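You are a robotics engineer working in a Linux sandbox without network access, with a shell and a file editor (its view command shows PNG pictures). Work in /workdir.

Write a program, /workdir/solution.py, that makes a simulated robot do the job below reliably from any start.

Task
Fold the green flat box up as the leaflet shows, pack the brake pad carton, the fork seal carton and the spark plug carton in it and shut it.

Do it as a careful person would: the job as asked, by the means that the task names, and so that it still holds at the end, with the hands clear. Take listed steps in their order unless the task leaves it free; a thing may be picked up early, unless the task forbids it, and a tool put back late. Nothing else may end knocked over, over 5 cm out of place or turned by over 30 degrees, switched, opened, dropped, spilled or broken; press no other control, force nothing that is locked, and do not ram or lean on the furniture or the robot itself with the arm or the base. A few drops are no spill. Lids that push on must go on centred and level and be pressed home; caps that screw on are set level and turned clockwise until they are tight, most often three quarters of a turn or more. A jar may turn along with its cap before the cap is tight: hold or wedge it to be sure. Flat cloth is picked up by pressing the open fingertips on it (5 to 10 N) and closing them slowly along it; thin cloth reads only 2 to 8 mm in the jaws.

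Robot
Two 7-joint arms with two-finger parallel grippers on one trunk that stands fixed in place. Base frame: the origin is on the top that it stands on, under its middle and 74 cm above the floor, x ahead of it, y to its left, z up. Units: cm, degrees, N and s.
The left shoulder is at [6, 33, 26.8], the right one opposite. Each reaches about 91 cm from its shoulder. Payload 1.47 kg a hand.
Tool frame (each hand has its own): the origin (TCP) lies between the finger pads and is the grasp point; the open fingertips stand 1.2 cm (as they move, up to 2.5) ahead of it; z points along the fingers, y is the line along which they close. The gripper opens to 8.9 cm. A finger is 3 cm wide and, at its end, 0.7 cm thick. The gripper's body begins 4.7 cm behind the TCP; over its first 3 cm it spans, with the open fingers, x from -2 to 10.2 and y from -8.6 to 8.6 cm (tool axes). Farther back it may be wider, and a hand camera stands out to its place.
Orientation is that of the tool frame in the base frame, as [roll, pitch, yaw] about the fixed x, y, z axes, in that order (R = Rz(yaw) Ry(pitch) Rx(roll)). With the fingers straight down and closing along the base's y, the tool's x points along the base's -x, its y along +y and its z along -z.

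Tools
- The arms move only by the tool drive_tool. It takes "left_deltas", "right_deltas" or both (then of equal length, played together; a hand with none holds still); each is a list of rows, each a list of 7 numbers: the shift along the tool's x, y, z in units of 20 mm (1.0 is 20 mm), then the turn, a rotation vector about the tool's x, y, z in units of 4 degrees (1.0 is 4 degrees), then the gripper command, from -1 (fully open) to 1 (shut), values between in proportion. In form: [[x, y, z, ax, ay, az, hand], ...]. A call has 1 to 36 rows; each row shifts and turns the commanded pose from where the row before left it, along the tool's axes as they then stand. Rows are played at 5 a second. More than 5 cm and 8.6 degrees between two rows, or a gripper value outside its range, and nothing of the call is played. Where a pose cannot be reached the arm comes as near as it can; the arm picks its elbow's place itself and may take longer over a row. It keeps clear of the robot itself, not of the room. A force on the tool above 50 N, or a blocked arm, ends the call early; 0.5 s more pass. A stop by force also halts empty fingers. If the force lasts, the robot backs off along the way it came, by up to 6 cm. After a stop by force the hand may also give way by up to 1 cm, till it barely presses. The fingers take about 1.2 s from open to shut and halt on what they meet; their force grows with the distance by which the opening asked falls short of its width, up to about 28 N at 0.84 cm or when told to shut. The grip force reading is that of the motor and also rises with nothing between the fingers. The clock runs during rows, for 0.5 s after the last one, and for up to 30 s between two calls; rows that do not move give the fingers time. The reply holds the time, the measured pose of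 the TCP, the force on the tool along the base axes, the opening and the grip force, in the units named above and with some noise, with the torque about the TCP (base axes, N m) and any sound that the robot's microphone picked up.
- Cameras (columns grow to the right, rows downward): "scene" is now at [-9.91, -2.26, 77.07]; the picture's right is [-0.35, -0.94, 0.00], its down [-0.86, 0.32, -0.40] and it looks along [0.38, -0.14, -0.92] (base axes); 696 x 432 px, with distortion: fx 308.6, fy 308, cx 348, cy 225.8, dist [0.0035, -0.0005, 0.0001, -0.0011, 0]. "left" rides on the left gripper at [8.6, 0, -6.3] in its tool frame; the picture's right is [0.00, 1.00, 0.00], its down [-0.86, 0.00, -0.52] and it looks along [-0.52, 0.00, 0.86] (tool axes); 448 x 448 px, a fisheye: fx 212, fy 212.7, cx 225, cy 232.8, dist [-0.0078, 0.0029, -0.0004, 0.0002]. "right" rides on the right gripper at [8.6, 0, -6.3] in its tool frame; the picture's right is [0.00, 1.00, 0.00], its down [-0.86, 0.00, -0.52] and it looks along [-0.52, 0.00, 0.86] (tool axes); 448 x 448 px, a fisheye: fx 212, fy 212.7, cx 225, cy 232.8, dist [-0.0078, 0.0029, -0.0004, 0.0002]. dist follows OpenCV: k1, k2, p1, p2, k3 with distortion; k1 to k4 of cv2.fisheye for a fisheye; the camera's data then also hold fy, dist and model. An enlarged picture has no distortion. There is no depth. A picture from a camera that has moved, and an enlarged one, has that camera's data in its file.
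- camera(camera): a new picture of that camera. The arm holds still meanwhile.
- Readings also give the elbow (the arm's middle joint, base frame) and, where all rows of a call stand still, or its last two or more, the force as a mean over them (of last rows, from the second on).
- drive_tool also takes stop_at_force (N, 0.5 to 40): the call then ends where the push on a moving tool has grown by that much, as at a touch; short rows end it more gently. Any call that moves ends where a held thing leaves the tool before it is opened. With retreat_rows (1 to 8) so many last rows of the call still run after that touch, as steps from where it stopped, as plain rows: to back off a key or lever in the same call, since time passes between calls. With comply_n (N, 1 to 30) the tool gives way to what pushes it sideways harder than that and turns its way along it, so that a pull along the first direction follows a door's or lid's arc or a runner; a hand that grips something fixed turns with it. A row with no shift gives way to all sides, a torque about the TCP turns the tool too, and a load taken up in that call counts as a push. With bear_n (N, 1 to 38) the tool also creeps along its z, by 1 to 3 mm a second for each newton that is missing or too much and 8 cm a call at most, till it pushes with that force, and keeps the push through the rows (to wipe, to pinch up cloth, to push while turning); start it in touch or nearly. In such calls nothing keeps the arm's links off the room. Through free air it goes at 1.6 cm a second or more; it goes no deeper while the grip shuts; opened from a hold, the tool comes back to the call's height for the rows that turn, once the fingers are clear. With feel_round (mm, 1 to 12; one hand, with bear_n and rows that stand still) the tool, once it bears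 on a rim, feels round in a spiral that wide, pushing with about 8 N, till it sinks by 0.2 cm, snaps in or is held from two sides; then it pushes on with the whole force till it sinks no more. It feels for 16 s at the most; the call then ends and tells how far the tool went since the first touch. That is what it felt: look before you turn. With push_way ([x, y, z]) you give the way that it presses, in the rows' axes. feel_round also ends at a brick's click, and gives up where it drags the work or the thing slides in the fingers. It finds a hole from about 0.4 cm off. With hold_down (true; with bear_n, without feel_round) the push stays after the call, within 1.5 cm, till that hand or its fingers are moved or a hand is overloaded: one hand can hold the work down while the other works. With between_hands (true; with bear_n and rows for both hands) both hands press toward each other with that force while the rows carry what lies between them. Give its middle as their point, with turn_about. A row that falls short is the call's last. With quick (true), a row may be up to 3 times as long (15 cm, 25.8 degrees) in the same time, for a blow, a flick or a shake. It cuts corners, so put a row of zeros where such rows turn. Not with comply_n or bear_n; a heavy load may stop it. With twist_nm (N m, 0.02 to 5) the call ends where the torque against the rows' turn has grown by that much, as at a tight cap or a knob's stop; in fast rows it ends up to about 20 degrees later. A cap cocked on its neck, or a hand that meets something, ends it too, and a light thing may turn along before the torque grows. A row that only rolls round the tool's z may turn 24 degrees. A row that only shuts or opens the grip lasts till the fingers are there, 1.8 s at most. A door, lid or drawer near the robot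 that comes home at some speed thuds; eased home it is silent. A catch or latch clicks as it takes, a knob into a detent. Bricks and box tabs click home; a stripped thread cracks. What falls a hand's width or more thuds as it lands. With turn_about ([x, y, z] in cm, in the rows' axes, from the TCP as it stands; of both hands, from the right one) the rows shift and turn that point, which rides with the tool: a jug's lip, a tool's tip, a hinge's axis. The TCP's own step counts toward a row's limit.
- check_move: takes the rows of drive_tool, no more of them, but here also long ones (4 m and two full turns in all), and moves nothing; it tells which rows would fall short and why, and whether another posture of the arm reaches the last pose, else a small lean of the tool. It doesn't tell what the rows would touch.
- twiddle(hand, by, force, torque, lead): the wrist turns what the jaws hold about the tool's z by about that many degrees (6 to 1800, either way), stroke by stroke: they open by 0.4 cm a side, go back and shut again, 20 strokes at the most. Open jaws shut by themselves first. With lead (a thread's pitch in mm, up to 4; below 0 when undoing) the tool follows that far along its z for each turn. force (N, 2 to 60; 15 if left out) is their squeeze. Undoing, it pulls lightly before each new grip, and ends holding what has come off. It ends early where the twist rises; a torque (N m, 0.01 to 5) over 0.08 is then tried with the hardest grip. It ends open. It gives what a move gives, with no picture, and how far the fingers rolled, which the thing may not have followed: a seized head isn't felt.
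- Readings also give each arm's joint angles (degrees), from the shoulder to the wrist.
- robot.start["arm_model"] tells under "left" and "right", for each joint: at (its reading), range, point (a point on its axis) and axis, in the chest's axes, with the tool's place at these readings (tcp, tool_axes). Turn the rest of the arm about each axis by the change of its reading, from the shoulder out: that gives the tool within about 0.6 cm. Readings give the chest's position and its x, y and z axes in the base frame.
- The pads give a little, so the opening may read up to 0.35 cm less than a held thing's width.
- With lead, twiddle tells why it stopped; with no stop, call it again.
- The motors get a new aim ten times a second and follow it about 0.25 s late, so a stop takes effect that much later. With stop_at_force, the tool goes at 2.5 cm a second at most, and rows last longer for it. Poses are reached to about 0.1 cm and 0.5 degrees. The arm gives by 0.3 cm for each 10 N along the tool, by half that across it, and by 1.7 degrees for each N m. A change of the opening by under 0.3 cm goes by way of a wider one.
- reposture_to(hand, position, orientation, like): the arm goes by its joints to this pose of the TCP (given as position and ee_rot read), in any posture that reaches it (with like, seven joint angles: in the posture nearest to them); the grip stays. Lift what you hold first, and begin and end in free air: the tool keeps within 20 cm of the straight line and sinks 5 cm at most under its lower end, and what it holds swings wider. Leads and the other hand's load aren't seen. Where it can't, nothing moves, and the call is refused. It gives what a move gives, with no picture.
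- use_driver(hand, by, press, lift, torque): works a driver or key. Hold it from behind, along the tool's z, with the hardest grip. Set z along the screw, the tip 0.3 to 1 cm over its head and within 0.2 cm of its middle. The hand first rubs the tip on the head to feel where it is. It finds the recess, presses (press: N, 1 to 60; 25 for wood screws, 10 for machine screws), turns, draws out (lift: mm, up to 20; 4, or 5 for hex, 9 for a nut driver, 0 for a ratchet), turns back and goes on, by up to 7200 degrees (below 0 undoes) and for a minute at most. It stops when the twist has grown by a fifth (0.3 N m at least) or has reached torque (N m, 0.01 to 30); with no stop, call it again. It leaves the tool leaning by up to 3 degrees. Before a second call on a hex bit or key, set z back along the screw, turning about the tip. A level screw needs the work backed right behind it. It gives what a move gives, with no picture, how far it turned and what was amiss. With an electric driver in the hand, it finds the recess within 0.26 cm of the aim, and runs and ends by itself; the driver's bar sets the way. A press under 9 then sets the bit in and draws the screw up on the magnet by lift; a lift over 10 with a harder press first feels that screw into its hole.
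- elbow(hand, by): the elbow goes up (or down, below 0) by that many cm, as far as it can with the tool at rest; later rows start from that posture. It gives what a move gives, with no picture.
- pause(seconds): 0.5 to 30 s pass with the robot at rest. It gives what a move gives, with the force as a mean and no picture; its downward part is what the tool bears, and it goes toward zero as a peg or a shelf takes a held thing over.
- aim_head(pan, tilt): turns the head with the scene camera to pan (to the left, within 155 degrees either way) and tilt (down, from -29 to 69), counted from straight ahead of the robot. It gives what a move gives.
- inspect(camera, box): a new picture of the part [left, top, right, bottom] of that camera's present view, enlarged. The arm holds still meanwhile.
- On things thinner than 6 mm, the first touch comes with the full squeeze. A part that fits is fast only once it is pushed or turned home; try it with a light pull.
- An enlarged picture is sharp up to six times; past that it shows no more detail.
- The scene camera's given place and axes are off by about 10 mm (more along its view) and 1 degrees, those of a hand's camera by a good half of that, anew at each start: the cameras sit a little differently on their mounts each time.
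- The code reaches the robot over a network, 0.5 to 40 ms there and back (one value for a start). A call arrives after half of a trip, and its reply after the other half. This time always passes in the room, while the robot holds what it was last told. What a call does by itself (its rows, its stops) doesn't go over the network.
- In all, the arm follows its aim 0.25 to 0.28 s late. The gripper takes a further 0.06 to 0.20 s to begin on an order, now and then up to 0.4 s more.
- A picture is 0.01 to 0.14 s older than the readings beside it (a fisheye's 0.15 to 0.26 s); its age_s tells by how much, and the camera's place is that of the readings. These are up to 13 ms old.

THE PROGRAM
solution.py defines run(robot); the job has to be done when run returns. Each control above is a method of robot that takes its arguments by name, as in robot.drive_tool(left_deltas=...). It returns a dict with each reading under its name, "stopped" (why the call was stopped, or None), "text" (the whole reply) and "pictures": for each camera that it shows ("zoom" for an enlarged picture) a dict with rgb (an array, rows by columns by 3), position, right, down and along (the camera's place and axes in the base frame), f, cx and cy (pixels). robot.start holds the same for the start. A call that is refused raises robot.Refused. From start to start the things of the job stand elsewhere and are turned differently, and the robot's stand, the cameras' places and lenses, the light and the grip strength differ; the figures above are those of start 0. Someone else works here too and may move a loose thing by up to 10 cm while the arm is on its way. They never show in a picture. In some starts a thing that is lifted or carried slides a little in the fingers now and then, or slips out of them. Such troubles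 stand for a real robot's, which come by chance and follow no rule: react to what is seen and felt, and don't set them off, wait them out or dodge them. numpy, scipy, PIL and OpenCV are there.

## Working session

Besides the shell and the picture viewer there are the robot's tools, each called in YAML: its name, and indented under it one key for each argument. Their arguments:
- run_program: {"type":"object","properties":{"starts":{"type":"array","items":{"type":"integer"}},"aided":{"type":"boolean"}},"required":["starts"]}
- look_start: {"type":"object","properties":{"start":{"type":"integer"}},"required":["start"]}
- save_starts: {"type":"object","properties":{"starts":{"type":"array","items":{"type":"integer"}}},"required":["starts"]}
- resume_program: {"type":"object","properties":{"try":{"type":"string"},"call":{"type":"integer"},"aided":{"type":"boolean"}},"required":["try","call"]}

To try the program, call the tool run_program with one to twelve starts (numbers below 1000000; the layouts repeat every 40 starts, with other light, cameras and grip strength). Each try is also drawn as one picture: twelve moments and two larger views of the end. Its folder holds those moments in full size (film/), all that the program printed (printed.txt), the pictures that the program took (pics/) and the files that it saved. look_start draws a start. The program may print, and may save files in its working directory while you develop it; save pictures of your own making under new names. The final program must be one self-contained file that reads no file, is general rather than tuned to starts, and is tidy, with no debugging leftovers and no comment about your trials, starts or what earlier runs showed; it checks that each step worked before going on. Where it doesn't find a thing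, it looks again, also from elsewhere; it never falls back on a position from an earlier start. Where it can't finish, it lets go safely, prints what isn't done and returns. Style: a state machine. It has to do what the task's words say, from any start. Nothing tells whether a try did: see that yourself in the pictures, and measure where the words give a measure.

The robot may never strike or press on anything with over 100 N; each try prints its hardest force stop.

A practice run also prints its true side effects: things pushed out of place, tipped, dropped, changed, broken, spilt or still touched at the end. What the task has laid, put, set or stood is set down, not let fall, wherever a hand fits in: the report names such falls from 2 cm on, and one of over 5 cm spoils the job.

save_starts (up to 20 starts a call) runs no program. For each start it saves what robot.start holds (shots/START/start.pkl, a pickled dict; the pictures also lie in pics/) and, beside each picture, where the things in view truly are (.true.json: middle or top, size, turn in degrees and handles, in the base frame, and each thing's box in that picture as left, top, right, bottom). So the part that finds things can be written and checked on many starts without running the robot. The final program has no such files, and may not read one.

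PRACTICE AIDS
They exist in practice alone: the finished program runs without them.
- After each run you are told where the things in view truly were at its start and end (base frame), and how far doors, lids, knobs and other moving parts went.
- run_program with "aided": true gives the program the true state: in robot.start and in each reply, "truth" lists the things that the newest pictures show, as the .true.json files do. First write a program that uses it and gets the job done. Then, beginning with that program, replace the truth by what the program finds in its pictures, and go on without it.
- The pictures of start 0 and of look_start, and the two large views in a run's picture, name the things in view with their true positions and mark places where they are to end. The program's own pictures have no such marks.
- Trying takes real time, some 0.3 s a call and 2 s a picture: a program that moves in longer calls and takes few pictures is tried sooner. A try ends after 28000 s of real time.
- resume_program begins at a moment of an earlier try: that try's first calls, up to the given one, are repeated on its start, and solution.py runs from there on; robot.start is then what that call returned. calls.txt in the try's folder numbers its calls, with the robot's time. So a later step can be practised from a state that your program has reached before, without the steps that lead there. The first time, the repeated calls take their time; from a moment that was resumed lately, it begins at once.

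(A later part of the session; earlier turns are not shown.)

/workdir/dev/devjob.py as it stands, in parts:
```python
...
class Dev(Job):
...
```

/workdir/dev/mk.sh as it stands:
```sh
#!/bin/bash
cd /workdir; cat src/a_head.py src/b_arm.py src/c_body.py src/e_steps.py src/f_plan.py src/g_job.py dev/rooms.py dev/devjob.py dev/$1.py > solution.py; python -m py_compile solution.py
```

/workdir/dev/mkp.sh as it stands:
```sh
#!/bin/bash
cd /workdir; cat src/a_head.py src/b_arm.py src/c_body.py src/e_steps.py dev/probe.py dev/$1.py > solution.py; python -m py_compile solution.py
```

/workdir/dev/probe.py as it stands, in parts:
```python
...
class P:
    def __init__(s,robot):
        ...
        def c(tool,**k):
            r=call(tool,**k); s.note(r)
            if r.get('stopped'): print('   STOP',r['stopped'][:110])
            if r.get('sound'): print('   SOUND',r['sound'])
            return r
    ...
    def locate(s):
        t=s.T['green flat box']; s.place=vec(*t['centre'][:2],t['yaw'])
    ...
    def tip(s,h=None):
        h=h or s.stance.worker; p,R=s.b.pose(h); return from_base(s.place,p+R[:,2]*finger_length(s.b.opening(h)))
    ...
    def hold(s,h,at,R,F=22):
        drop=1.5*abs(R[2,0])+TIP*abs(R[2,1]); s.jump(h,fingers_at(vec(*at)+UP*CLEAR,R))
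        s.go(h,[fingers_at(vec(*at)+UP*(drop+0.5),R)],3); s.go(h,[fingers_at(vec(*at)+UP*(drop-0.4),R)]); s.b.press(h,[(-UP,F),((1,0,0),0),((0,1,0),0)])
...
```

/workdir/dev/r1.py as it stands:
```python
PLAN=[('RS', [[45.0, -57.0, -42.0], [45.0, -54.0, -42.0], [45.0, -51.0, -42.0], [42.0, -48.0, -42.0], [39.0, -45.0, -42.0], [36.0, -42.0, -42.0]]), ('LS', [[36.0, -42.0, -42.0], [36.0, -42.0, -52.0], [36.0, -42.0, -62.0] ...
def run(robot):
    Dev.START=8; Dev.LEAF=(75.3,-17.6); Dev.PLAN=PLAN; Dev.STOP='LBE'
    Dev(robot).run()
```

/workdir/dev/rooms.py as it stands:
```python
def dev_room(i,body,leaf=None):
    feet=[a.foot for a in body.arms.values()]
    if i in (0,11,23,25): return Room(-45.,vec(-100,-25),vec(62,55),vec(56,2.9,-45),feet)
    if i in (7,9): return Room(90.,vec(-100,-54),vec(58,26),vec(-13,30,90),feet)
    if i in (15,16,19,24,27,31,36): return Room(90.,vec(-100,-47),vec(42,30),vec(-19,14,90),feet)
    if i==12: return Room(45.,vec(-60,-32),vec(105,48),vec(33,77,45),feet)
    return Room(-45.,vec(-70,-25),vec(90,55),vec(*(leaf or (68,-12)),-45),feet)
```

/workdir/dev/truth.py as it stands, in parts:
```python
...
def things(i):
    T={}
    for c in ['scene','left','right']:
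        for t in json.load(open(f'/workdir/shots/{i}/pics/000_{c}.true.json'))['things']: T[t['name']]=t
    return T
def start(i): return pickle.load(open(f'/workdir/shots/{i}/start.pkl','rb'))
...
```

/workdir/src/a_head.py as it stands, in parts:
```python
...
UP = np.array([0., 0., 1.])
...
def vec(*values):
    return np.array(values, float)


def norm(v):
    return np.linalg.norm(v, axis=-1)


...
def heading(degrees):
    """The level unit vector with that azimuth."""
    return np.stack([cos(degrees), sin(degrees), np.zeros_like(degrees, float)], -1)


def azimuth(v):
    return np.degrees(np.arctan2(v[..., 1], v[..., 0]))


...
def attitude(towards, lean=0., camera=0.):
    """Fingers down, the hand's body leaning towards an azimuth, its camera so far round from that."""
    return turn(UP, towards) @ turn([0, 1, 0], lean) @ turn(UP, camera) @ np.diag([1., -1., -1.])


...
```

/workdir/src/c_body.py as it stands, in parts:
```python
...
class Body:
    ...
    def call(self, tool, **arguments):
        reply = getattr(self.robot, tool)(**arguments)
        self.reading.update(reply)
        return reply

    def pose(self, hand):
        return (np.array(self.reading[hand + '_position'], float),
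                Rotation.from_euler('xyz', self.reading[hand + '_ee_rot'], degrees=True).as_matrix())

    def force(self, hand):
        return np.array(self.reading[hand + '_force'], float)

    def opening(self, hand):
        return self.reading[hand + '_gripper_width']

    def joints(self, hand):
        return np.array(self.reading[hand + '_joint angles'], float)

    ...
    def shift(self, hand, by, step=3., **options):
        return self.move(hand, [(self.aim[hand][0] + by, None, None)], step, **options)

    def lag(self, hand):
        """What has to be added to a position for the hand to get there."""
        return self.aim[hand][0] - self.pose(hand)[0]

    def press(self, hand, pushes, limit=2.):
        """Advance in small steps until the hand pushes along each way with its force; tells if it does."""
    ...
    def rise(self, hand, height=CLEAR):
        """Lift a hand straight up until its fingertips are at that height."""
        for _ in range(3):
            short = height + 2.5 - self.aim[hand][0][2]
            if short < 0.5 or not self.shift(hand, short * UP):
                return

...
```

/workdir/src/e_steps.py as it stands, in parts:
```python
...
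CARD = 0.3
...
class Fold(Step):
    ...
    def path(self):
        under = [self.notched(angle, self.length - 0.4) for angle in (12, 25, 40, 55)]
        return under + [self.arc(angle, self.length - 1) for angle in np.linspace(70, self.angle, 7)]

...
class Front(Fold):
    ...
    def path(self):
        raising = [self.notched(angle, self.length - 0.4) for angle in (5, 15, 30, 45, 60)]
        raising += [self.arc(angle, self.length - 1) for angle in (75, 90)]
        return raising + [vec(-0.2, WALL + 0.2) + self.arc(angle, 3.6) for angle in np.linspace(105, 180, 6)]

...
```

```bash
cd /workdir; cat > dev/p4.py <<'EOF'
def run(robot):
    p=P(robot); b=p.b; h='right'
    p.stance.worker=h
    yaw=p.place[2]; inward=azimuth(b.arms[h].foot-p.place*[1,1,0])-yaw
    def show(tag): print(tag,b.reading['clock'],'tip',p.tip(h),'F',b.force(h),'lag',b.lag(h),b.opening(h),b.joints(h),p.T['green flat box']['centre'])
    for R in (attitude(inward,0,180),attitude(inward+180,22,90)):
        p.hold(h,(0,6,CARD),R,20); show('held')
        for i in range(3):
            r=b.call('drive_tool',left_deltas=[[0,0,0,0,0,0,-1]]*36)
            if r['stopped']: print(r['text']); b.aim[h]=b.pose(h); b.press(h,[(-UP,20)])
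        show('waited')
        for i in range(8):
            if b.shift(h,heading(yaw+90*i)*6,1.2): print(b.reading['text']); b.press(h,[(-UP,20)])
            if i%4==3: show('dragged')
        b.rise(h); b.call('camera',camera=h); p.locate()
EOF
dev/mkp.sh p4
```

```text
(no output)
```

run_program:
  starts: [8,0,11]
  aided: true

```text
start 8: the program ran to its end; ended at 97 s after 47 calls; force stops 2, the hardest at 50 N; side effects: none; picture: runs/040_start8/film.png
truly, at the start (base frame, cm): green flat box middle [45.3, -57.2, 0.2], turned -42.0 degrees; brake pad carton middle [38.1, -23.2, 1.1], turned 88.0 degrees; green flat box inside top [45.4, -57.1, 0.3], turned -42.0 degrees; fork seal carton middle [49.4, -25.4, 1.0], turned -25.0 degrees; spark plug carton middle [31.3, -40.5, 1.2], turned 74.0 degrees; green flat box inner wall middle [34.6, -69.1, 0.2], turned to 0.0 degrees (shut 90.0, open 0.0); green flat box left front ear middle [29.2, -57.1, 0.2], turned to -0.0 degrees (shut 90.0, open 0.0); green flat box wall top middle [36.4, -67.1, 0.2], turned to -0.0 degrees (shut 90.0, open 0.0); green flat box front wall middle [38.2, -65.1, 0.2], turned to -0.0 degrees (shut 90.0, open 0.0); box leaflet middle [75.3, -17.6, 13.3], turned -45.0 degrees; green flat box left lid wing middle [51.1, -34.3, 0.2], turned to 0.0 degrees (shut 90.0, open 0.0); green flat box left side middle [36.3, -49.1, 0.2], turned to 0.0 degrees (shut 90.0, open 0.0); green flat box right front ear middle [47.0, -73.3, 0.2], turned to -0.0 degrees (shut 90.0, open 0.0); green flat box left back ear middle [43.4, -41.3, 0.2], turned to 0.0 degrees (shut 90.0, open 0.0); green flat box lid flap middle [65.6, -34.8, 0.2], turned to 0.0 degrees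 (shut 90.0, open 0.0)
truly, at the end (base frame, cm): green flat box middle [42.5, -51.9, 0.2], turned -38.0 degrees; brake pad carton middle [38.1, -23.2, 1.1], turned 88.0 degrees; green flat box inside top [42.6, -51.7, 0.3], turned -38.0 degrees; fork seal carton middle [45.5, -22.6, 1.0], turned -39.0 degrees; spark plug carton middle [30.5, -39.7, 1.2], turned 60.0 degrees; green flat box back wall middle [49.0, -43.6, 0.2], turned to 0.0 degrees (shut 90.0, open 0.0); green flat box right back ear middle [58.4, -51.1, 0.2], turned to 1.0 degrees (shut 90.0, open 0.0); green flat box left back ear middle [39.5, -36.1, 0.2], turned to 0.8 degrees (shut 90.0, open 0.0); green flat box right side middle [51.9, -59.3, 0.2], turned to 0.8 degrees (shut 90.0, open 0.0); green flat box left side middle [33.0, -44.4, 0.2], turned to 0.5 degrees (shut 90.0, open 0.0); green flat box lid middle [55.2, -35.7, 0.2], turned to -0.0 degrees (shut 90.0, open 0.0); green flat box front wall middle [35.9, -60.2, 0.2], turned to 0.1 degrees (shut 90.0, open 0.0); green flat box wall top middle [34.2, -62.3, 0.2], turned to -0.1 degrees (shut 90.0, open 0.0); green flat box right lid wing middle [64.1, -42.3, 0.2], turned to 0.2 degrees (shut 90.0, open 0.0); green flat box left lid wing middle [46.8, -28.6, 0.2], turned to 0.1 degrees (shut 90.0, open 0.0); green flat box right front ear middle [45.3, -67.8, 0.2], turned to 0.2 degrees (shut 90.0, open 0.0)
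truly, parts that move: green flat box inner wall turns from 90 (shut) to 0 (open) degrees: 0 at the start, 0 to 0 on the way, 0 at the end; green flat box left front ear turns from 90 (shut) to 0 (open) degrees: -0 at the start, -0 to 0.4 on the way, 0.3 at the end; green flat box wall top turns from 90 (shut) to 0 (open) degrees: -0 at the start, -0.1 to -0 on the way, -0.1 at the end; green flat box front wall turns from 90 (shut) to 0 (open) degrees: -0 at the start, -0 to 0.6 on the way, 0.1 at the end; green flat box left lid wing turns from 90 (shut) to 0 (open) degrees: 0 at the start, 0 to 0.1 on the way, 0.1 at the end; green flat box left side turns from 90 (shut) to 0 (open) degrees: 0 at the start, 0 to 0.5 on the way, 0.5 at the end; green flat box right front ear turns from 90 (shut) to 0 (open) degrees: -0 at the start, -0 to 0.3 on the way, 0.2 at the end; green flat box left back ear turns from 90 (shut) to 0 (open) degrees: 0 at the start, 0 to 0.9 on the way, 0.8 at the end
t_gripper_width: 0.0
right_finger_force: 22.0
right_joint angles: [-24.3, 22.2, -0.6, 124.8, 0.8, 32.9, 6.0]
right_elbow: [20.71, -39.58, 51.88]
right joints allow a turn about the tool's z of: [210.0, -220.0]
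chest position: [0.0, 0.02, 26.79]
chest axes: [[1.0, 0.0, 0.0], [0.0, 1.0, 0.0], [0.0, 0.0, 1.0]]
head pan, tilt: [-26.0, 54.8]
stops so far: 1, the hardest at 50 N
stopped in row 3 (right hand): the force on the tool passed its limit at 50 N (the readings are from after the stop); the commanded pose is now the measured one
dragged 41.4 tip [-4.48  6.65  0.25] F [ 5.4  4.5 16.1] lag [-0.65 -0.18 -1.03] 0.0 [-21.6  14.8  -0.4 137.    1.4  27.3   7.9] [43.8, -54.8, 0.2]
   STOP stopped in row 3 (right hand): the force on the tool passed its limit at 50 N (the readings are from after the
clock: 42.4
left_position: [45.46, -8.64, 28.67]
left_ee_rot: [-180.0, 0.0, -180.0]
left_force: [0.2, -0.5, 0.5]
left_torque: [0.04, 0.03, 0.0]
left_gripper_width: 8.88
left_finger_force: 0.0
left_joint angles: [45.3, 19.4, 1.6, 82.3, -0.5, 78.3, -133.1]
left_elbow: [16.23, 22.66, 52.8]
right_position: [46.87, -49.95, 2.73]
right_ee_rot: [-179.6, -0.1, -31.3]
right_force: [-0.8, 0.7, 2.1]
right_torque: [-0.05, 0.06, 0.0]
right_gripper_width: 0.0
right_finger_force: 22.0
right_joint angles: [-21.8, 16.0, -0.8, 134.9, 1.3, 29.0, 7.6]
right_elbow: [18.05, -38.03, 53.61]
right joints allow a turn about the tool's z of: [210.0, -230.0]
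chest position: [0.0, 0.02, 26.79]
chest axes: [[1.0, 0.0, 0.0], [0.0, 1.0, 0.0], [0.0, 0.0, 1.0]]
head pan, tilt: [-26.0, 54.8]
stops so far: 2, the hardest at 50 N
stopped in row 3 (right hand): the force on the tool passed its limit at 50 N (the readings are from after the stop); the commanded pose is now the measured one
dragged 49.7 tip [-9.31  7.22  0.24] F [ 3.3  6.4 17.3] lag [-0.76 -0.32 -0.92] 0.0 [-18.4   8.8  -0.4 146.    2.   24.2  10.3] [41.7, -52.1, 0.2]
held 59.4 tip [-0.13  6.17  0.31] F [ 0.   1.  18.3] lag [-0.53  0.04 -0.96] 0.0 [-22.4  26.4   0.5 116.1   3.8  58.9 -83.8] [41.6, -52.2, 0.2]
waited 82.6 tip [-0.13  6.18  0.32] F [ 0.3  1.5 18.8] lag [-0.53  0.04 -0.97] 0.0 [-22.4  26.4   0.5 116.1   3.8  58.8 -83.8] [41.6, -52.2, 0.2]
dragged 88.8 tip [-0.09  6.68  0.32] F [ 5.   4.5 16.2] lag [-0.88 -0.31 -0.97] 0.0 [-22.6  26.4   1.1 115.9   3.9  58.6 -83.8] [42.4, -51.6, 0.2]
dragged 95.5 tip [-0.07  6.6   0.32] F [ 5.   5.4 17.4] lag [-0.84 -0.24 -0.97] 0.0 [-22.8  26.4   1.3 116.    3.8  58.5 -83.8] [42.8, -51.8, 0.2]

start 0: the program ran to its end; ended at 108 s after 61 calls; force stops 10, the hardest at 50 N; side effects: none; picture: runs/040_start0/film.png
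truly, at the start (base frame, cm): green flat box middle [25.7, -28.0, 0.2], turned -58.0 degrees; brake pad carton middle [20.3, -5.2, 1.1], turned -177.0 degrees; green flat box inside top [25.8, -27.9, 0.3], turned -58.0 degrees; fork seal carton middle [21.6, 7.3, 1.0], turned 25.0 degrees; spark plug carton middle [7.7, -10.0, 1.2], turned -66.0 degrees; box leaflet middle [56.0, 2.9, 13.3], turned -45.0 degrees; green flat box left lid wing middle [37.5, -7.4, 0.2], turned to 0.0 degrees (shut 90.0, open 0.0); green flat box lid middle [43.1, -17.0, 0.2], turned to 0.0 degrees (shut 90.0, open 0.0); green flat box left back ear middle [28.1, -12.2, 0.2], turned to 0.0 degrees (shut 90.0, open 0.0); green flat box lid flap middle [51.2, -11.8, 0.2], turned to 0.0 degrees (shut 90.0, open 0.0); green flat box back wall middle [34.6, -22.3, 0.2], turned to -0.0 degrees (shut 90.0, open 0.0); green flat box right side middle [32.1, -38.2, 0.2], turned to 0.0 degrees (shut 90.0, open 0.0); green flat box right back ear middle [41.0, -32.5, 0.2], turned to 0.0 degrees (shut 90.0, open 0.0); green flat box right lid wing middle [49.3, -26.1, 0.2], turned to 0.0 degrees (shut 90.0, open 0.0); green flat box left side middle [19.2, -17.8, 0.2], turned to 0.0 degrees (shut 90.0, open 0.0); green flat box right front ear middle [23.0, -43.9, 0.2], turned to -0.0 degrees (shut 90.0, open 0.0)
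truly, at the end (base frame, cm): green flat box middle [16.8, -23.9, 0.2], turned -58.0 degrees; brake pad carton middle [18.5, -3.0, 1.1], turned -152.0 degrees; green flat box inside top [17.0, -23.8, 0.3], turned -58.0 degrees; fork seal carton middle [21.6, 7.3, 1.0], turned 25.0 degrees; spark plug carton middle [6.3, -8.0, 1.2], turned -61.0 degrees; green flat box back wall middle [25.8, -18.4, 0.2], turned to -0.0 degrees (shut 90.0, open 0.0); green flat box left back ear middle [19.5, -8.1, 0.2], turned to 0.9 degrees (shut 90.0, open 0.0); green flat box left side middle [10.5, -13.6, 0.2], turned to 0.7 degrees (shut 90.0, open 0.0); green flat box right back ear middle [32.1, -28.6, 0.2], turned to 0.7 degrees (shut 90.0, open 0.0); green flat box right side middle [23.2, -34.2, 0.2], turned to 0.8 degrees (shut 90.0, open 0.0); green flat box lid middle [34.4, -13.1, 0.2], turned to 0.0 degrees (shut 90.0, open 0.0); green flat box front wall middle [7.8, -29.5, 0.2], turned to 0.2 degrees (shut 90.0, open 0.0); green flat box left lid wing middle [28.9, -3.5, 0.2], turned to 0.1 degrees (shut 90.0, open 0.0); green flat box wall top middle [5.5, -30.9, 0.2], turned to -0.0 degrees (shut 90.0, open 0.0); green flat box right lid wing middle [40.5, -22.3, 0.2], turned to 0.1 degrees (shut 90.0, open 0.0); green flat box left front ear middle [1.4, -19.3, 0.2], turned to 0.3 degrees (shut 90.0, open 0.0)
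truly, parts that move: green flat box left lid wing turns from 90 (shut) to 0 (open) degrees: 0 at the start, 0 to 0.1 on the way, 0.1 at the end; green flat box lid turns from 90 (shut) to 0 (open) degrees: 0 at the start, -0.2 to 0 on the way, 0 at the end; green flat box left back ear turns from 90 (shut) to 0 (open) degrees: 0 at the start, 0 to 0.9 on the way, 0.9 at the end; green flat box lid flap turns from 90 (shut) to 0 (open) degrees: 0 at the start, 0 to 0 on the way, 0 at the end; green flat box back wall turns from 90 (shut) to 0 (open) degrees: -0 at the start, -0 to 0.2 on the way, -0 at the end; green flat box right side turns from 90 (shut) to 0 (open) degrees: 0 at the start, 0 to 0.8 on the way, 0.8 at the end; green flat box right back ear turns from 90 (shut) to 0 (open) degrees: 0 at the start, 0 to 0.7 on the way, 0.7 at the end; green flat box right lid wing turns from 90 (shut) to 0 (open) degrees: 0 at the start, 0 to 0.1 on the way, 0.1 at the end
nded pose is now the measured one
   STOP stopped in row 5 (right hand): the force on the tool passed its limit at 50 N (the readings are from after the
clock: 97.6
left_position: [38.6, -6.46, 29.68]
left_ee_rot: [180.0, 0.0, 180.0]
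left_force: [0.6, -0.6, 0.1]
left_torque: [-0.02, 0.0, -0.03]
left_gripper_width: 8.87
left_finger_force: 0.0
left_joint angles: [47.4, 6.4, 3.2, 97.9, -0.4, 75.6, -129.3]
left_elbow: [11.61, 26.65, 55.15]
right_position: [27.64, -19.29, 2.68]
right_ee_rot: [-157.7, 0.2, 101.4]
right_force: [-1.2, 0.4, 3.7]
right_torque: [-0.01, 0.05, 0.0]
right_gripper_width: 0.01
right_finger_force: 22.8
right_joint angles: [23.5, 1.2, 4.6, 153.4, 8.2, 47.2, -79.9]
right_elbow: [11.44, -30.34, 56.02]
right joints allow a turn about the tool's z of: [250.0, -90.0]
chest position: [0.01, -0.0, 26.8]
chest axes: [[1.0, 0.0, 0.0], [0.0, 1.0, 0.0], [0.0, 0.0, 1.0]]
head pan, tilt: [-20.4, 66.4]
stops so far: 9, the hardest at 50 N
stopped in row 5 (right hand): the force on the tool passed its limit at 50 N (the readings are from after the stop); the commanded pose is now the measured one
dragged 99.9 tip [-4.29  3.76  0.33] F [ 4.6  2.  15.4] lag [-0.63 -0.21 -0.47] 0.01 [ 23.1  -8.5   4.3 164.7   9.2  44.7 -81.7] [17.9, -25.9, 0.2]
   STOP stopped in row 4 (right hand): the force on the tool passed its limit at 50 N (the readings are from after the
clock: 101.2
left_position: [38.6, -6.47, 29.68]
left_ee_rot: [180.0, 0.0, 180.0]
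left_force: [0.0, -0.8, 0.4]
left_torque: [-0.05, -0.01, -0.01]
left_gripper_width: 8.87
left_finger_force: 0.0
left_joint angles: [47.4, 6.4, 3.2, 97.9, -0.4, 75.6, -129.3]
left_elbow: [11.53, 26.63, 55.26]
right_position: [24.28, -24.76, 2.67]
right_ee_rot: [-157.6, -0.4, 101.3]
right_force: [-0.5, 0.4, 4.3]
right_torque: [0.02, 0.04, -0.03]
right_gripper_width: 0.01
right_finger_force: 22.6
right_joint angles: [19.6, -7.7, 1.3, 163.7, 5.7, 46.2, -85.3]
right_elbow: [7.47, -32.66, 56.5]
right joints allow a turn about the tool's z of: [260.0, -90.0]
chest position: [0.01, -0.0, 26.8]
chest axes: [[1.0, 0.0, 0.0], [0.0, 1.0, 0.0], [0.0, 0.0, 1.0]]
head pan, tilt: [-20.4, 66.4]
stops so far: 10, the hardest at 50 N
stopped in row 4 (right hand): the force on the tool passed its limit at 50 N (the readings are from after the stop); the commanded pose is now the measured one
dragged 106.5 tip [-7.5   4.04  0.33] F [ 5.2  2.7 13.8] lag [-0.78 -0.34 -0.46] 0.01 [ 26.   -7.9   8.3 164.1  14.1  44.3 -79.2] [17.1, -23.8, 0.2]

start 11: the program ran to its end; ended at 99 s after 45 calls; force stops 3, the hardest at 50 N; side effects: none; picture: runs/040_start11/film.png
truly, at the start (base frame, cm): green flat box middle [32.0, -32.4, 0.2], turned -69.0 degrees; brake pad carton middle [21.6, -6.3, 1.1], turned -16.0 degrees; green flat box inside top [32.1, -32.4, 0.3], turned -69.0 degrees; fork seal carton middle [9.3, -11.4, 1.0], turned -138.0 degrees; spark plug carton middle [20.8, 11.3, 1.2], turned 39.0 degrees; box leaflet middle [56.0, 2.9, 13.3], turned -45.0 degrees; green flat box left lid wing middle [47.5, -14.6, 0.2], turned to 0.0 degrees (shut 90.0, open 0.0); green flat box right side middle [36.3, -43.7, 0.2], turned to 0.0 degrees (shut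 90.0, open 0.0); green flat box right back ear middle [46.1, -39.9, 0.2], turned to 0.0 degrees (shut 90.0, open 0.0); green flat box left back ear middle [37.4, -17.4, 0.2], turned to 0.0 degrees (shut 90.0, open 0.0); green flat box back wall middle [41.8, -28.6, 0.2], turned to -0.0 degrees (shut 90.0, open 0.0); green flat box right front ear middle [26.3, -47.6, 0.2], turned to -0.0 degrees (shut 90.0, open 0.0); green flat box right lid wing middle [55.5, -35.2, 0.2], turned to 0.0 degrees (shut 90.0, open 0.0); green flat box front wall middle [22.1, -36.3, 0.2], turned to -0.0 degrees (shut 90.0, open 0.0); green flat box lid middle [51.2, -25.0, 0.2], turned to 0.0 degrees (shut 90.0, open 0.0); green flat box lid flap middle [60.2, -21.6, 0.2], turned to 0.0 degrees (shut 90.0, open 0.0)
truly, at the end (base frame, cm): green flat box middle [31.9, -27.4, 0.2], turned -86.0 degrees; brake pad carton middle [21.6, -6.3, 1.1], turned -16.0 degrees; green flat box inside top [32.1, -27.4, 0.3], turned -86.0 degrees; fork seal carton middle [9.3, -11.4, 1.0], turned -138.0 degrees; spark plug carton middle [20.8, 11.3, 1.2], turned 39.0 degrees; green flat box back wall middle [42.5, -26.8, 0.2], turned to 0.0 degrees (shut 90.0, open 0.0); green flat box left back ear middle [41.6, -14.8, 0.2], turned to 1.1 degrees (shut 90.0, open 0.0); green flat box left side middle [31.1, -15.4, 0.2], turned to 0.8 degrees (shut 90.0, open 0.0); green flat box lid middle [52.5, -26.2, 0.2], turned to -0.0 degrees (shut 90.0, open 0.0); green flat box right back ear middle [43.1, -38.8, 0.2], turned to 0.9 degrees (shut 90.0, open 0.0); green flat box right side middle [32.6, -39.5, 0.2], turned to 0.9 degrees (shut 90.0, open 0.0); green flat box left lid wing middle [52.1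, -15.1, 0.2], turned to 0.3 degrees (shut 90.0, open 0.0); green flat box front wall middle [21.3, -28.1, 0.2], turned to 0.1 degrees (shut 90.0, open 0.0); box leaflet middle [57.2, 5.0, 13.3], turned -41.0 degrees; green flat box right lid wing middle [53.5, -37.2, 0.2], turned to 0.0 degrees (shut 90.0, open 0.0); green flat box left front ear middle [20.4, -16.1, 0.2], turned to 0.3 degrees (shut 90.0, open 0.0)
truly, parts that move: green flat box left lid wing turns from 90 (shut) to 0 (open) degrees: 0 at the start, 0 to 0.3 on the way, 0.3 at the end; green flat box right side turns from 90 (shut) to 0 (open) degrees: 0 at the start, 0 to 1.3 on the way, 0.9 at the end; green flat box right back ear turns from 90 (shut) to 0 (open) degrees: 0 at the start, 0 to 0.9 on the way, 0.9 at the end; green flat box left back ear turns from 90 (shut) to 0 (open) degrees: 0 at the start, 0 to 1.3 on the way, 1.1 at the end; green flat box back wall turns from 90 (shut) to 0 (open) degrees: -0 at the start, -0 to 0.2 on the way, 0 at the end; green flat box right front ear turns from 90 (shut) to 0 (open) degrees: -0 at the start, -0 to 0.4 on the way, 0.3 at the end; green flat box right lid wing turns from 90 (shut) to 0 (open) degrees: 0 at the start, 0 to 0 on the way, 0 at the end; green flat box front wall turns from 90 (shut) to 0 (open) degrees: -0 at the start, -0 to 0.4 on the way, 0.1 at the end
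2.3 -86.3] [33.9, -32.7, 0.2]
   STOP stopped in row 5 (right hand): the force on the tool passed its limit at 50 N (the readings are from after the
clock: 83.2
left_position: [46.26, -1.71, 26.68]
left_ee_rot: [180.0, 0.0, 180.0]
left_force: [0.5, -0.3, -0.6]
left_torque: [-0.02, 0.0, 0.05]
left_gripper_width: 8.86
left_finger_force: 0.0
left_joint angles: [28.3, 11.0, 13.8, 97.4, -2.7, 72.0, -137.3]
left_elbow: [14.47, 26.72, 54.57]
right_position: [42.02, -35.06, 2.68]
right_ee_rot: [-158.0, -0.3, 86.3]
right_force: [-1.6, -0.8, 3.1]
right_torque: [-0.02, 0.04, -0.01]
right_gripper_width: 0.0
right_finger_force: 22.8
right_joint angles: [-1.0, 16.9, -2.5, 131.0, 1.3, 54.1, -90.8]
right_elbow: [19.41, -33.4, 53.02]
right joints allow a turn about the tool's z of: [310.0, -90.0]
chest position: [-0.0, 0.01, 26.79]
chest axes: [[1.0, 0.0, 0.0], [0.0, 1.0, 0.0], [0.0, 0.0, 1.0]]
head pan, tilt: [-17.2, 62.8]
stops so far: 2, the hardest at 50 N
stopped in row 5 (right hand): the force on the tool passed its limit at 50 N (the readings are from after the stop); the commanded pose is now the measured one
dragged 89.9 tip [-1.77  6.62  0.33] F [ 5.3  2.5 13.8] lag [-0.77 -0.22 -0.72] 0.0 [  2.7  14.3   1.8 135.1   3.6  51.3 -84.9] [34.1, -30.7, 0.2]
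   STOP stopped in row 3 (right hand): the force on the tool passed its limit at 50 N (the readings are from after the
clock: 90.9
left_position: [46.26, -1.7, 26.68]
left_ee_rot: [180.0, 0.0, 180.0]
left_force: [0.6, 0.6, -0.1]
left_torque: [-0.02, 0.03, -0.01]
left_gripper_width: 8.86
left_finger_force: 0.1
left_joint angles: [28.3, 11.0, 13.8, 97.4, -2.7, 72.0, -137.3]
left_elbow: [14.47, 26.72, 54.57]
right_position: [40.61, -29.91, 2.68]
right_ee_rot: [-158.5, -0.5, 86.7]
right_force: [-1.3, -0.9, 3.5]
right_torque: [-0.08, 0.04, -0.02]
right_gripper_width: 0.0
right_finger_force: 22.9
right_joint angles: [2.1, 14.5, 1.4, 134.7, 3.3, 52.1, -85.7]
right_elbow: [18.7, -32.23, 53.87]
right joints allow a turn about the tool's z of: [270.0, -90.0]
chest position: [-0.0, 0.01, 26.79]
chest axes: [[1.0, 0.0, 0.0], [0.0, 1.0, 0.0], [0.0, 0.0, 1.0]]
head pan, tilt: [-17.2, 62.8]
stops so far: 3, the hardest at 50 N
stopped in row 3 (right hand): the force on the tool passed its limit at 50 N (the readings are from after the stop); the commanded pose is now the measured one
dragged 97.4 tip [-7.16  6.61  0.34] F [ 6.   2.2 15.4] lag [-0.67 -0.24 -0.61] 0.0 [  6.   13.    5.8 137.3   6.1  49.7 -79.7] [32.2, -27.4, 0.2]
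```

```bash
cd /workdir; cat > dev/p4.py <<'EOF'
def run(robot):
    p=P(robot); b=p.b; h='right'
    p.stance.worker=h
    yaw=p.place[2]; inward=azimuth(b.arms[h].foot-p.place*[1,1,0])-yaw
    R=attitude(inward,0 if p.place[0]>40 else 25,180)
    for F in (6,11,18):
        p.hold(h,(0,6,CARD),R,F); out=f'F{F}:'
        for step in (0.25,0.5,1.0):
            stops=0; slip=[]
            for i in range(4):
                p.locate(); t0=p.tip(h)
                if b.shift(h,heading(yaw+(180,0,270,90)[i])*5,step): stops+=1
                p.locate(); slip.append(round(float(norm((p.tip(h)-t0)[:2])),1)); f=b.force(h)[2]
                if abs(f-F)>4: b.press(h,[(-UP,F)])
            out+=f'\n  v{step*5} stops {stops} slip {slip} Fz {f} yaw {p.place[2]}'
        print(out)
        b.rise(h); b.call('camera',camera=h); p.locate()
EOF
sed -i "s/print('   STOP',r\['stopped'\]\[:110\])/print('   STOP',r['stopped'][11:80])/" dev/probe.py; dev/mkp.sh p4
```

```text
(no output)
```

run_program:
  starts: [8,0]
  aided: true

```text
start 8: the program ran to its end; ended at 138 s after 77 calls; force stops 5, the hardest at 50 N; side effects: none; picture: runs/041_start8/film.png
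truly, at the start (base frame, cm): green flat box middle [45.3, -57.2, 0.2], turned -42.0 degrees; brake pad carton middle [38.1, -23.2, 1.1], turned 88.0 degrees; green flat box inside top [45.4, -57.1, 0.3], turned -42.0 degrees; fork seal carton middle [49.4, -25.4, 1.0], turned -25.0 degrees; spark plug carton middle [31.3, -40.5, 1.2], turned 74.0 degrees; green flat box inner wall middle [34.6, -69.1, 0.2], turned to 0.0 degrees (shut 90.0, open 0.0); green flat box left front ear middle [29.2, -57.1, 0.2], turned to -0.0 degrees (shut 90.0, open 0.0); green flat box wall top middle [36.4, -67.1, 0.2], turned to -0.0 degrees (shut 90.0, open 0.0); green flat box front wall middle [38.2, -65.1, 0.2], turned to -0.0 degrees (shut 90.0, open 0.0); box leaflet middle [75.3, -17.6, 13.3], turned -45.0 degrees; green flat box left lid wing middle [51.1, -34.3, 0.2], turned to 0.0 degrees (shut 90.0, open 0.0); green flat box left side middle [36.3, -49.1, 0.2], turned to 0.0 degrees (shut 90.0, open 0.0); green flat box right front ear middle [47.0, -73.3, 0.2], turned to -0.0 degrees (shut 90.0, open 0.0); green flat box left back ear middle [43.4, -41.3, 0.2], turned to 0.0 degrees (shut 90.0, open 0.0); green flat box lid flap middle [65.6, -34.8, 0.2], turned to 0.0 degrees (shut 90.0, open 0.0)
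truly, at the end (base frame, cm): green flat box middle [49.1, -59.5, 0.2], turned -43.0 degrees; brake pad carton middle [38.1, -23.2, 1.1], turned 88.0 degrees; green flat box inside top [49.2, -59.4, 0.3], turned -43.0 degrees; fork seal carton middle [49.0, -24.8, 1.0], turned -31.0 degrees; spark plug carton middle [31.3, -40.5, 1.2], turned 74.0 degrees; green flat box back wall middle [56.4, -51.9, 0.2], turned to 0.0 degrees (shut 90.0, open 0.0); green flat box left side middle [40.3, -51.3, 0.2], turned to 0.6 degrees (shut 90.0, open 0.0); green flat box left back ear middle [47.6, -43.6, 0.2], turned to 0.9 degrees (shut 90.0, open 0.0); green flat box right side middle [57.9, -67.8, 0.2], turned to 0.4 degrees (shut 90.0, open 0.0); green flat box right back ear middle [65.1, -60.2, 0.2], turned to 0.4 degrees (shut 90.0, open 0.0); green flat box front wall middle [41.8, -67.2, 0.2], turned to 0.3 degrees (shut 90.0, open 0.0); green flat box lid middle [63.3, -44.5, 0.2], turned to -0.1 degrees (shut 90.0, open 0.0); green flat box wall top middle [40.0, -69.2, 0.2], turned to -0.0 degrees (shut 90.0, open 0.0); green flat box left front ear middle [33.0, -59.1, 0.2], turned to 0.3 degrees (shut 90.0, open 0.0); green flat box left lid wing middle [55.5, -36.7, 0.2], turned to 0.1 degrees (shut 90.0, open 0.0); green flat box inner wall middle [38.1, -71.2, 0.2], turned to -0.0 degrees (shut 90.0, open 0.0)
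truly, parts that move: green flat box inner wall turns from 90 (shut) to 0 (open) degrees: 0 at the start, 0 to 0 on the way, -0 at the end; green flat box left front ear turns from 90 (shut) to 0 (open) degrees: -0 at the start, -0 to 0.4 on the way, 0.3 at the end; green flat box wall top turns from 90 (shut) to 0 (open) degrees: -0 at the start, -0 to -0 on the way, -0 at the end; green flat box front wall turns from 90 (shut) to 0 (open) degrees: -0 at the start, -0 to 0.3 on the way, 0.3 at the end; green flat box left lid wing turns from 90 (shut) to 0 (open) degrees: 0 at the start, 0 to 0.1 on the way, 0.1 at the end; green flat box left side turns from 90 (shut) to 0 (open) degrees: 0 at the start, 0 to 0.6 on the way, 0.6 at the end; green flat box right front ear turns from 90 (shut) to 0 (open) degrees: -0 at the start, -0 to 0.3 on the way, 0.3 at the end; green flat box left back ear turns from 90 (shut) to 0 (open) degrees: 0 at the start, 0 to 0.9 on the way, 0.9 at the end
F6:
  v1.25 stops 0 slip [1.7, 0.7, 1.0, 0.7] Fz 10.4 yaw -43.0
  v2.5 stops 0 slip [3.0, 2.8, 3.8, 1.6] Fz 8.8 yaw -43.0
  v5.0 stops 0 slip [2.4, 1.2, 2.5, 2.2] Fz 7.8 yaw -43.0
F11:
  v1.25 stops 0 slip [1.2, 0.5, 0.8, 0.6] Fz 10.4 yaw -43.0
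  v2.5 stops 0 slip [1.2, 0.7, 0.9, 0.6] Fz 11.6 yaw -43.0
  v5.0 stops 0 slip [1.4, 0.7, 1.0, 0.8] Fz 12.1 yaw -44.0
   STOP row 1 (right hand): the force on the tool passed its limit at 50 N (t
   STOP row 20 (right hand): the force on the tool passed its limit at 50 N (
   STOP row 10 (right hand): the force on the tool passed its limit at 50 N (
   STOP row 4 (right hand): the force on the tool passed its limit at 50 N (t
   STOP row 5 (right hand): the force on the tool passed its limit at 50 N (t
F18:
  v1.25 stops 2 slip [0.8, 0.1, 0.7, 0.0] Fz 1.9 yaw -43.0
  v2.5 stops 1 slip [0.9, 0.1, 0.7, 0.4] Fz 19.2 yaw -43.0
  v5.0 stops 1 slip [1.0, 0.7, 0.7, 0.5] Fz 1.3 yaw -43.0

start 0: the program crashed; ended at 782 s after 2001 calls; force stops 1, the hardest at 50 N; side effects: none; picture: runs/041_start0/film.png
truly, at the start (base frame, cm): green flat box middle [25.7, -28.0, 0.2], turned -58.0 degrees; brake pad carton middle [20.3, -5.2, 1.1], turned -177.0 degrees; green flat box inside top [25.8, -27.9, 0.3], turned -58.0 degrees; fork seal carton middle [21.6, 7.3, 1.0], turned 25.0 degrees; spark plug carton middle [7.7, -10.0, 1.2], turned -66.0 degrees; box leaflet middle [56.0, 2.9, 13.3], turned -45.0 degrees; green flat box left lid wing middle [37.5, -7.4, 0.2], turned to 0.0 degrees (shut 90.0, open 0.0); green flat box lid middle [43.1, -17.0, 0.2], turned to 0.0 degrees (shut 90.0, open 0.0); green flat box left back ear middle [28.1, -12.2, 0.2], turned to 0.0 degrees (shut 90.0, open 0.0); green flat box lid flap middle [51.2, -11.8, 0.2], turned to 0.0 degrees (shut 90.0, open 0.0); green flat box back wall middle [34.6, -22.3, 0.2], turned to -0.0 degrees (shut 90.0, open 0.0); green flat box right side middle [32.1, -38.2,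 0.2], turned to 0.0 degrees (shut 90.0, open 0.0); green flat box right back ear middle [41.0, -32.5, 0.2], turned to 0.0 degrees (shut 90.0, open 0.0); green flat box right lid wing middle [49.3, -26.1, 0.2], turned to 0.0 degrees (shut 90.0, open 0.0); green flat box left side middle [19.2, -17.8, 0.2], turned to 0.0 degrees (shut 90.0, open 0.0); green flat box right front ear middle [23.0, -43.9, 0.2], turned to -0.0 degrees (shut 90.0, open 0.0)
truly, at the end (base frame, cm): green flat box middle [27.3, -26.7, 0.2], turned -64.0 degrees; brake pad carton middle [20.3, -5.2, 1.1], turned -177.0 degrees; green flat box inside top [27.4, -26.6, 0.3], turned -64.0 degrees; fork seal carton middle [21.6, 7.3, 1.0], turned 25.0 degrees; spark plug carton middle [7.7, -10.0, 1.2], turned -66.0 degrees; green flat box back wall middle [36.8, -22.0, 0.2], turned to 0.0 degrees (shut 90.0, open 0.0); green flat box left back ear middle [31.4, -11.2, 0.2], turned to 0.2 degrees (shut 90.0, open 0.0); green flat box left side middle [22.0, -15.8, 0.2], turned to 0.2 degrees (shut 90.0, open 0.0); green flat box right back ear middle [42.0, -32.9, 0.2], turned to 0.2 degrees (shut 90.0, open 0.0); green flat box right side middle [32.6, -37.5, 0.2], turned to 0.3 degrees (shut 90.0, open 0.0); green flat box lid middle [45.8, -17.6, 0.2], turned to -0.0 degrees (shut 90.0, open 0.0); green flat box front wall middle [17.8, -31.3, 0.2], turned to 0.0 degrees (shut 90.0, open 0.0); green flat box left lid wing middle [41.2, -7.5, 0.2], turned to 0.0 degrees (shut 90.0, open 0.0); green flat box wall top middle [15.3, -32.5, 0.2], turned to 0.0 degrees (shut 90.0, open 0.0); green flat box right lid wing middle [50.9, -27.4, 0.2], turned to 0.1 degrees (shut 90.0, open 0.0);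 green flat box left front ear middle [12.3, -20.6, 0.2], turned to -0.0 degrees (shut 90.0, open 0.0)
truly, parts that move: green flat box left lid wing turns from 90 (shut) to 0 (open) degrees: 0 at the start, 0 to 0 on the way, 0 at the end; green flat box lid turns from 90 (shut) to 0 (open) degrees: 0 at the start, -0.1 to 0 on the way, -0 at the end; green flat box left back ear turns from 90 (shut) to 0 (open) degrees: 0 at the start, 0 to 0.2 on the way, 0.2 at the end; green flat box lid flap turns from 90 (shut) to 0 (open) degrees: 0 at the start, 0 to 0 on the way, -0 at the end; green flat box back wall turns from 90 (shut) to 0 (open) degrees: -0 at the start, -0 to 0.1 on the way, 0 at the end; green flat box right side turns from 90 (shut) to 0 (open) degrees: 0 at the start, 0 to 0.3 on the way, 0.3 at the end; green flat box right back ear turns from 90 (shut) to 0 (open) degrees: 0 at the start, 0 to 0.2 on the way, 0.2 at the end; green flat box right lid wing turns from 90 (shut) to 0 (open) degrees: 0 at the start, 0 to 0.1 on the way, 0.1 at the end
                            ~~~~~~~~~^^^^^
  File "solution.py", line 379, in swing
    self.swing(hand, goal)
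    ~~~~~~~~~~^^^^^^^^^^^^
  File "solution.py", line 379, in swing
    self.swing(hand, goal)
    ~~~~~~~~~~^^^^^^^^^^^^
  File "solution.py", line 379, in swing
    self.swing(hand, goal)
    ~~~~~~~~~~^^^^^^^^^^^^
  [Previous line repeated 1 more time]
  File "solution.py", line 378, in swing
    self.swing(hand, (start + goal) / 2)
    ~~~~~~~~~~^^^^^^^^^^^^^^^^^^^^^^^^^^
  File "solution.py", line 379, in swing
    self.swing(hand, goal)
    ~~~~~~~~~~^^^^^^^^^^^^
  File "solution.py", line 379, in swing
    self.swing(hand, goal)
    ~~~~~~~~~~^^^^^^^^^^^^
  File "solution.py", line 379, in swing
    self.swing(hand, goal)
    ~~~~~~~~~~^^^^^^^^^^^^
  [Previous line repeated 976 more times]
  File "solution.py", line 378, in swing
    self.swing(hand, (start + goal) / 2)
    ~~~~~~~~~~^^^^^^^^^^^^^^^^^^^^^^^^^^
  File "solution.py", line 373, in swing
    reply = self.call('reposture_to', hand=hand, position=position.tolist(), like=goal.tolist(),
                      orientation=Rotation.from_matrix(rotation).as_euler('xyz', degrees=True).tolist())
  File "solution.py", line 632, in c
    r=call(tool,**k); s.note(r)
  File "solution.py", line 234, in call
    reply = getattr(self.robot, tool)(**arguments)
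    ~~~~~~~~~^^^^^^^^^^^^^^^^^^^^^^^^^^^^^^^^^^^^^^^^^^^^^^^^^^^^^^^^^^^^^^^^^^^^^^^^^^^^^^^^^^^^
    for chunk in iterable:
                 ^^^^^^^^
    yield from _iterencode_dict(o, _current_indent_level)
    yield from chunks
    yield from chunks
    yield buf + _floatstr(value)
                ~~~~~~~~~^^^^^^^
RecursionError: maximum recursion depth exceeded
```

```bash
cd /workdir; head -20 runs/041_start0/printed.txt | cut -c1-200; grep -n "reposture" runs/041_start0/calls.txt | head -12; tail -3 runs/041_start0/calls.txt
```

```text
   STOP row 4 (right hand): the force on the tool passed its limit at 50 N (t
F6:
  v1.25 stops 0 slip [1.4, 1.7, 1.0, 1.0] Fz 22.1 yaw -59.0
  v2.5 stops 0 slip [2.0, 1.8, 2.5, 1.3] Fz 16.0 yaw -62.0
  v5.0 stops 1 slip [2.2, 1.7, 2.2, 0.5] Fz 3.9 yaw -64.0
Traceback (most recent call last):
  File "solution.py", line 373, in swing
    reply = self.call('reposture_to', hand=hand, position=position.tolist(), like=goal.tolist(),
  File "solution.py", line 632, in c
    r=call(tool,**k); s.note(r)
  File "solution.py", line 234, in call
    reply = getattr(self.robot, tool)(**arguments)
Refused: it found no way there; nothing moved

1:1 3.9 s reposture_to
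34:34 57.7 s reposture_to
35:35 58.9 s reposture_to
36:36 60.0 s reposture_to
37:37 60.9 s reposture_to
38:38 61.8 s reposture_to
39:39 62.5 s reposture_to
40:40 63.3 s reposture_to
41:41 64.0 s reposture_to
42:42 64.8 s reposture_to
43:43 65.5 s reposture_to
44:44 66.3 s reposture_to
1014 780.2 s reposture_to
1015 781.0 s reposture_to
1016 781.7 s reposture_to
```

View /workdir/runs/041_start0/film.png

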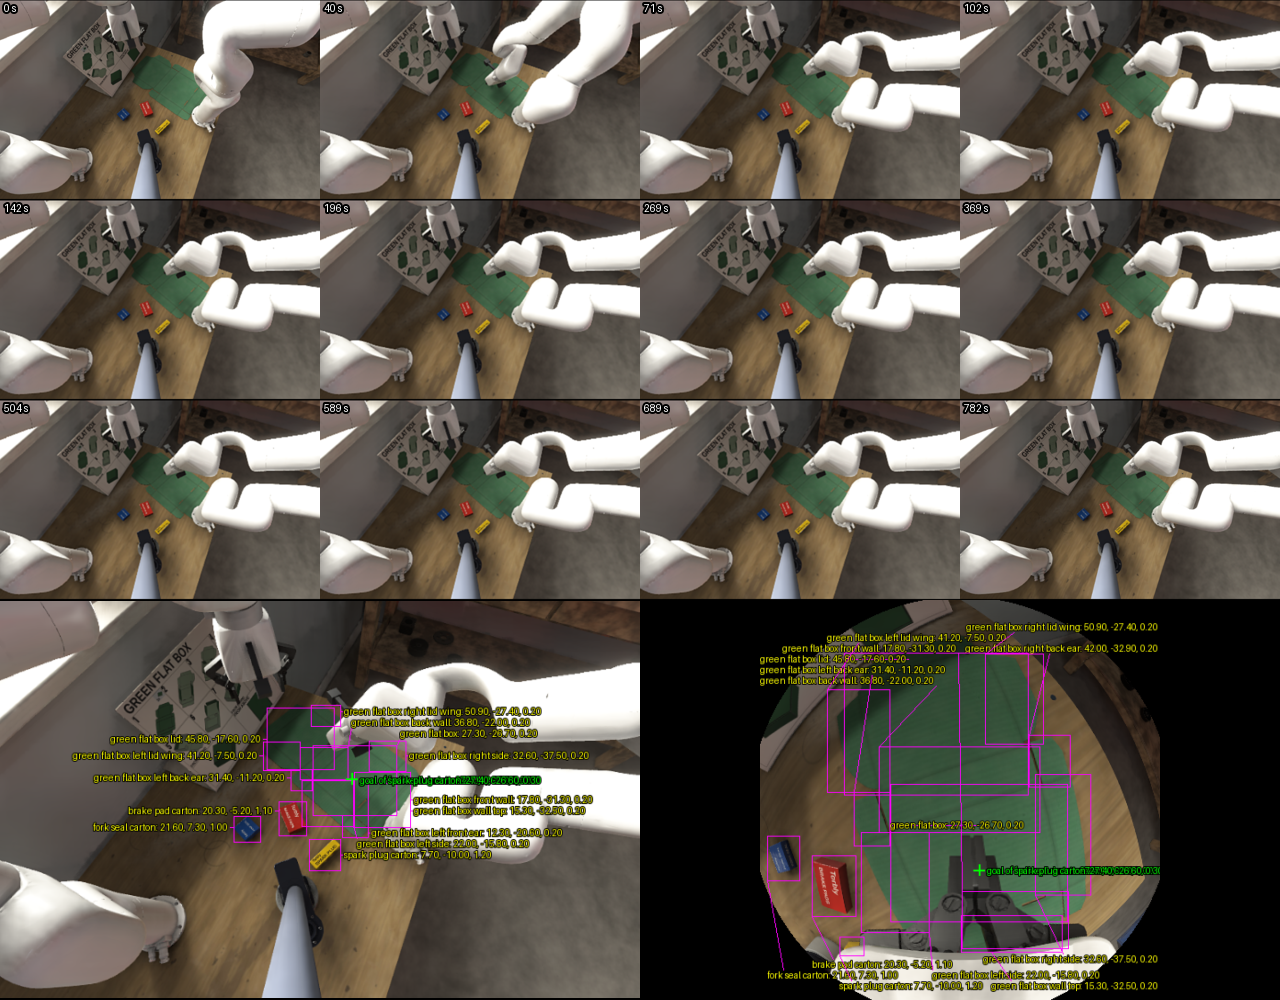

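```bash
cd /workdir; cat > dev/mkr.py <<'EOF'
"""python dev/mkr.py 'extra code' START... : writes dev/r1.py with the fixed plans of these starts"""
import sys; sys.path.insert(0,'/workdir/dev'); import truth
out='PLANS={}\n'
for i in map(int,sys.argv[2:]):
    T=truth.things(i); leaf=T['box leaflet']['centre'][:2] if 'box leaflet' in T else None
    cart={n:T[n]['centre'][:2]+[T[n]['yaw']] for n in T if n.endswith('carton')}
    out+=open(f'/tmp/plan{i}.py').read()+f"PLANS[{i}]=({T['green flat box']['centre'][:2]},{leaf},{cart},PLAN)\n"
out+='''def run(robot):
    box=next((t['centre'][:2] for t in robot.start['truth'] if t['name']=='green flat box'),[0,0])
    Dev.START=min(PLANS,key=lambda i:norm(vec(*PLANS[i][0])-box)); Dev.patience=2
'''+'\n'.join('    '+l for l in sys.argv[1].split('\n'))+'''
    _,Dev.LEAF,Dev.CARTONS,Dev.PLAN=PLANS[Dev.START]
    Dev(robot).run()
'''
open('/workdir/dev/r1.py','w').write(out)
EOF
python dev/mkr.py "pass" 8 11; dev/mk.sh r1
```

```text
(no output)
```

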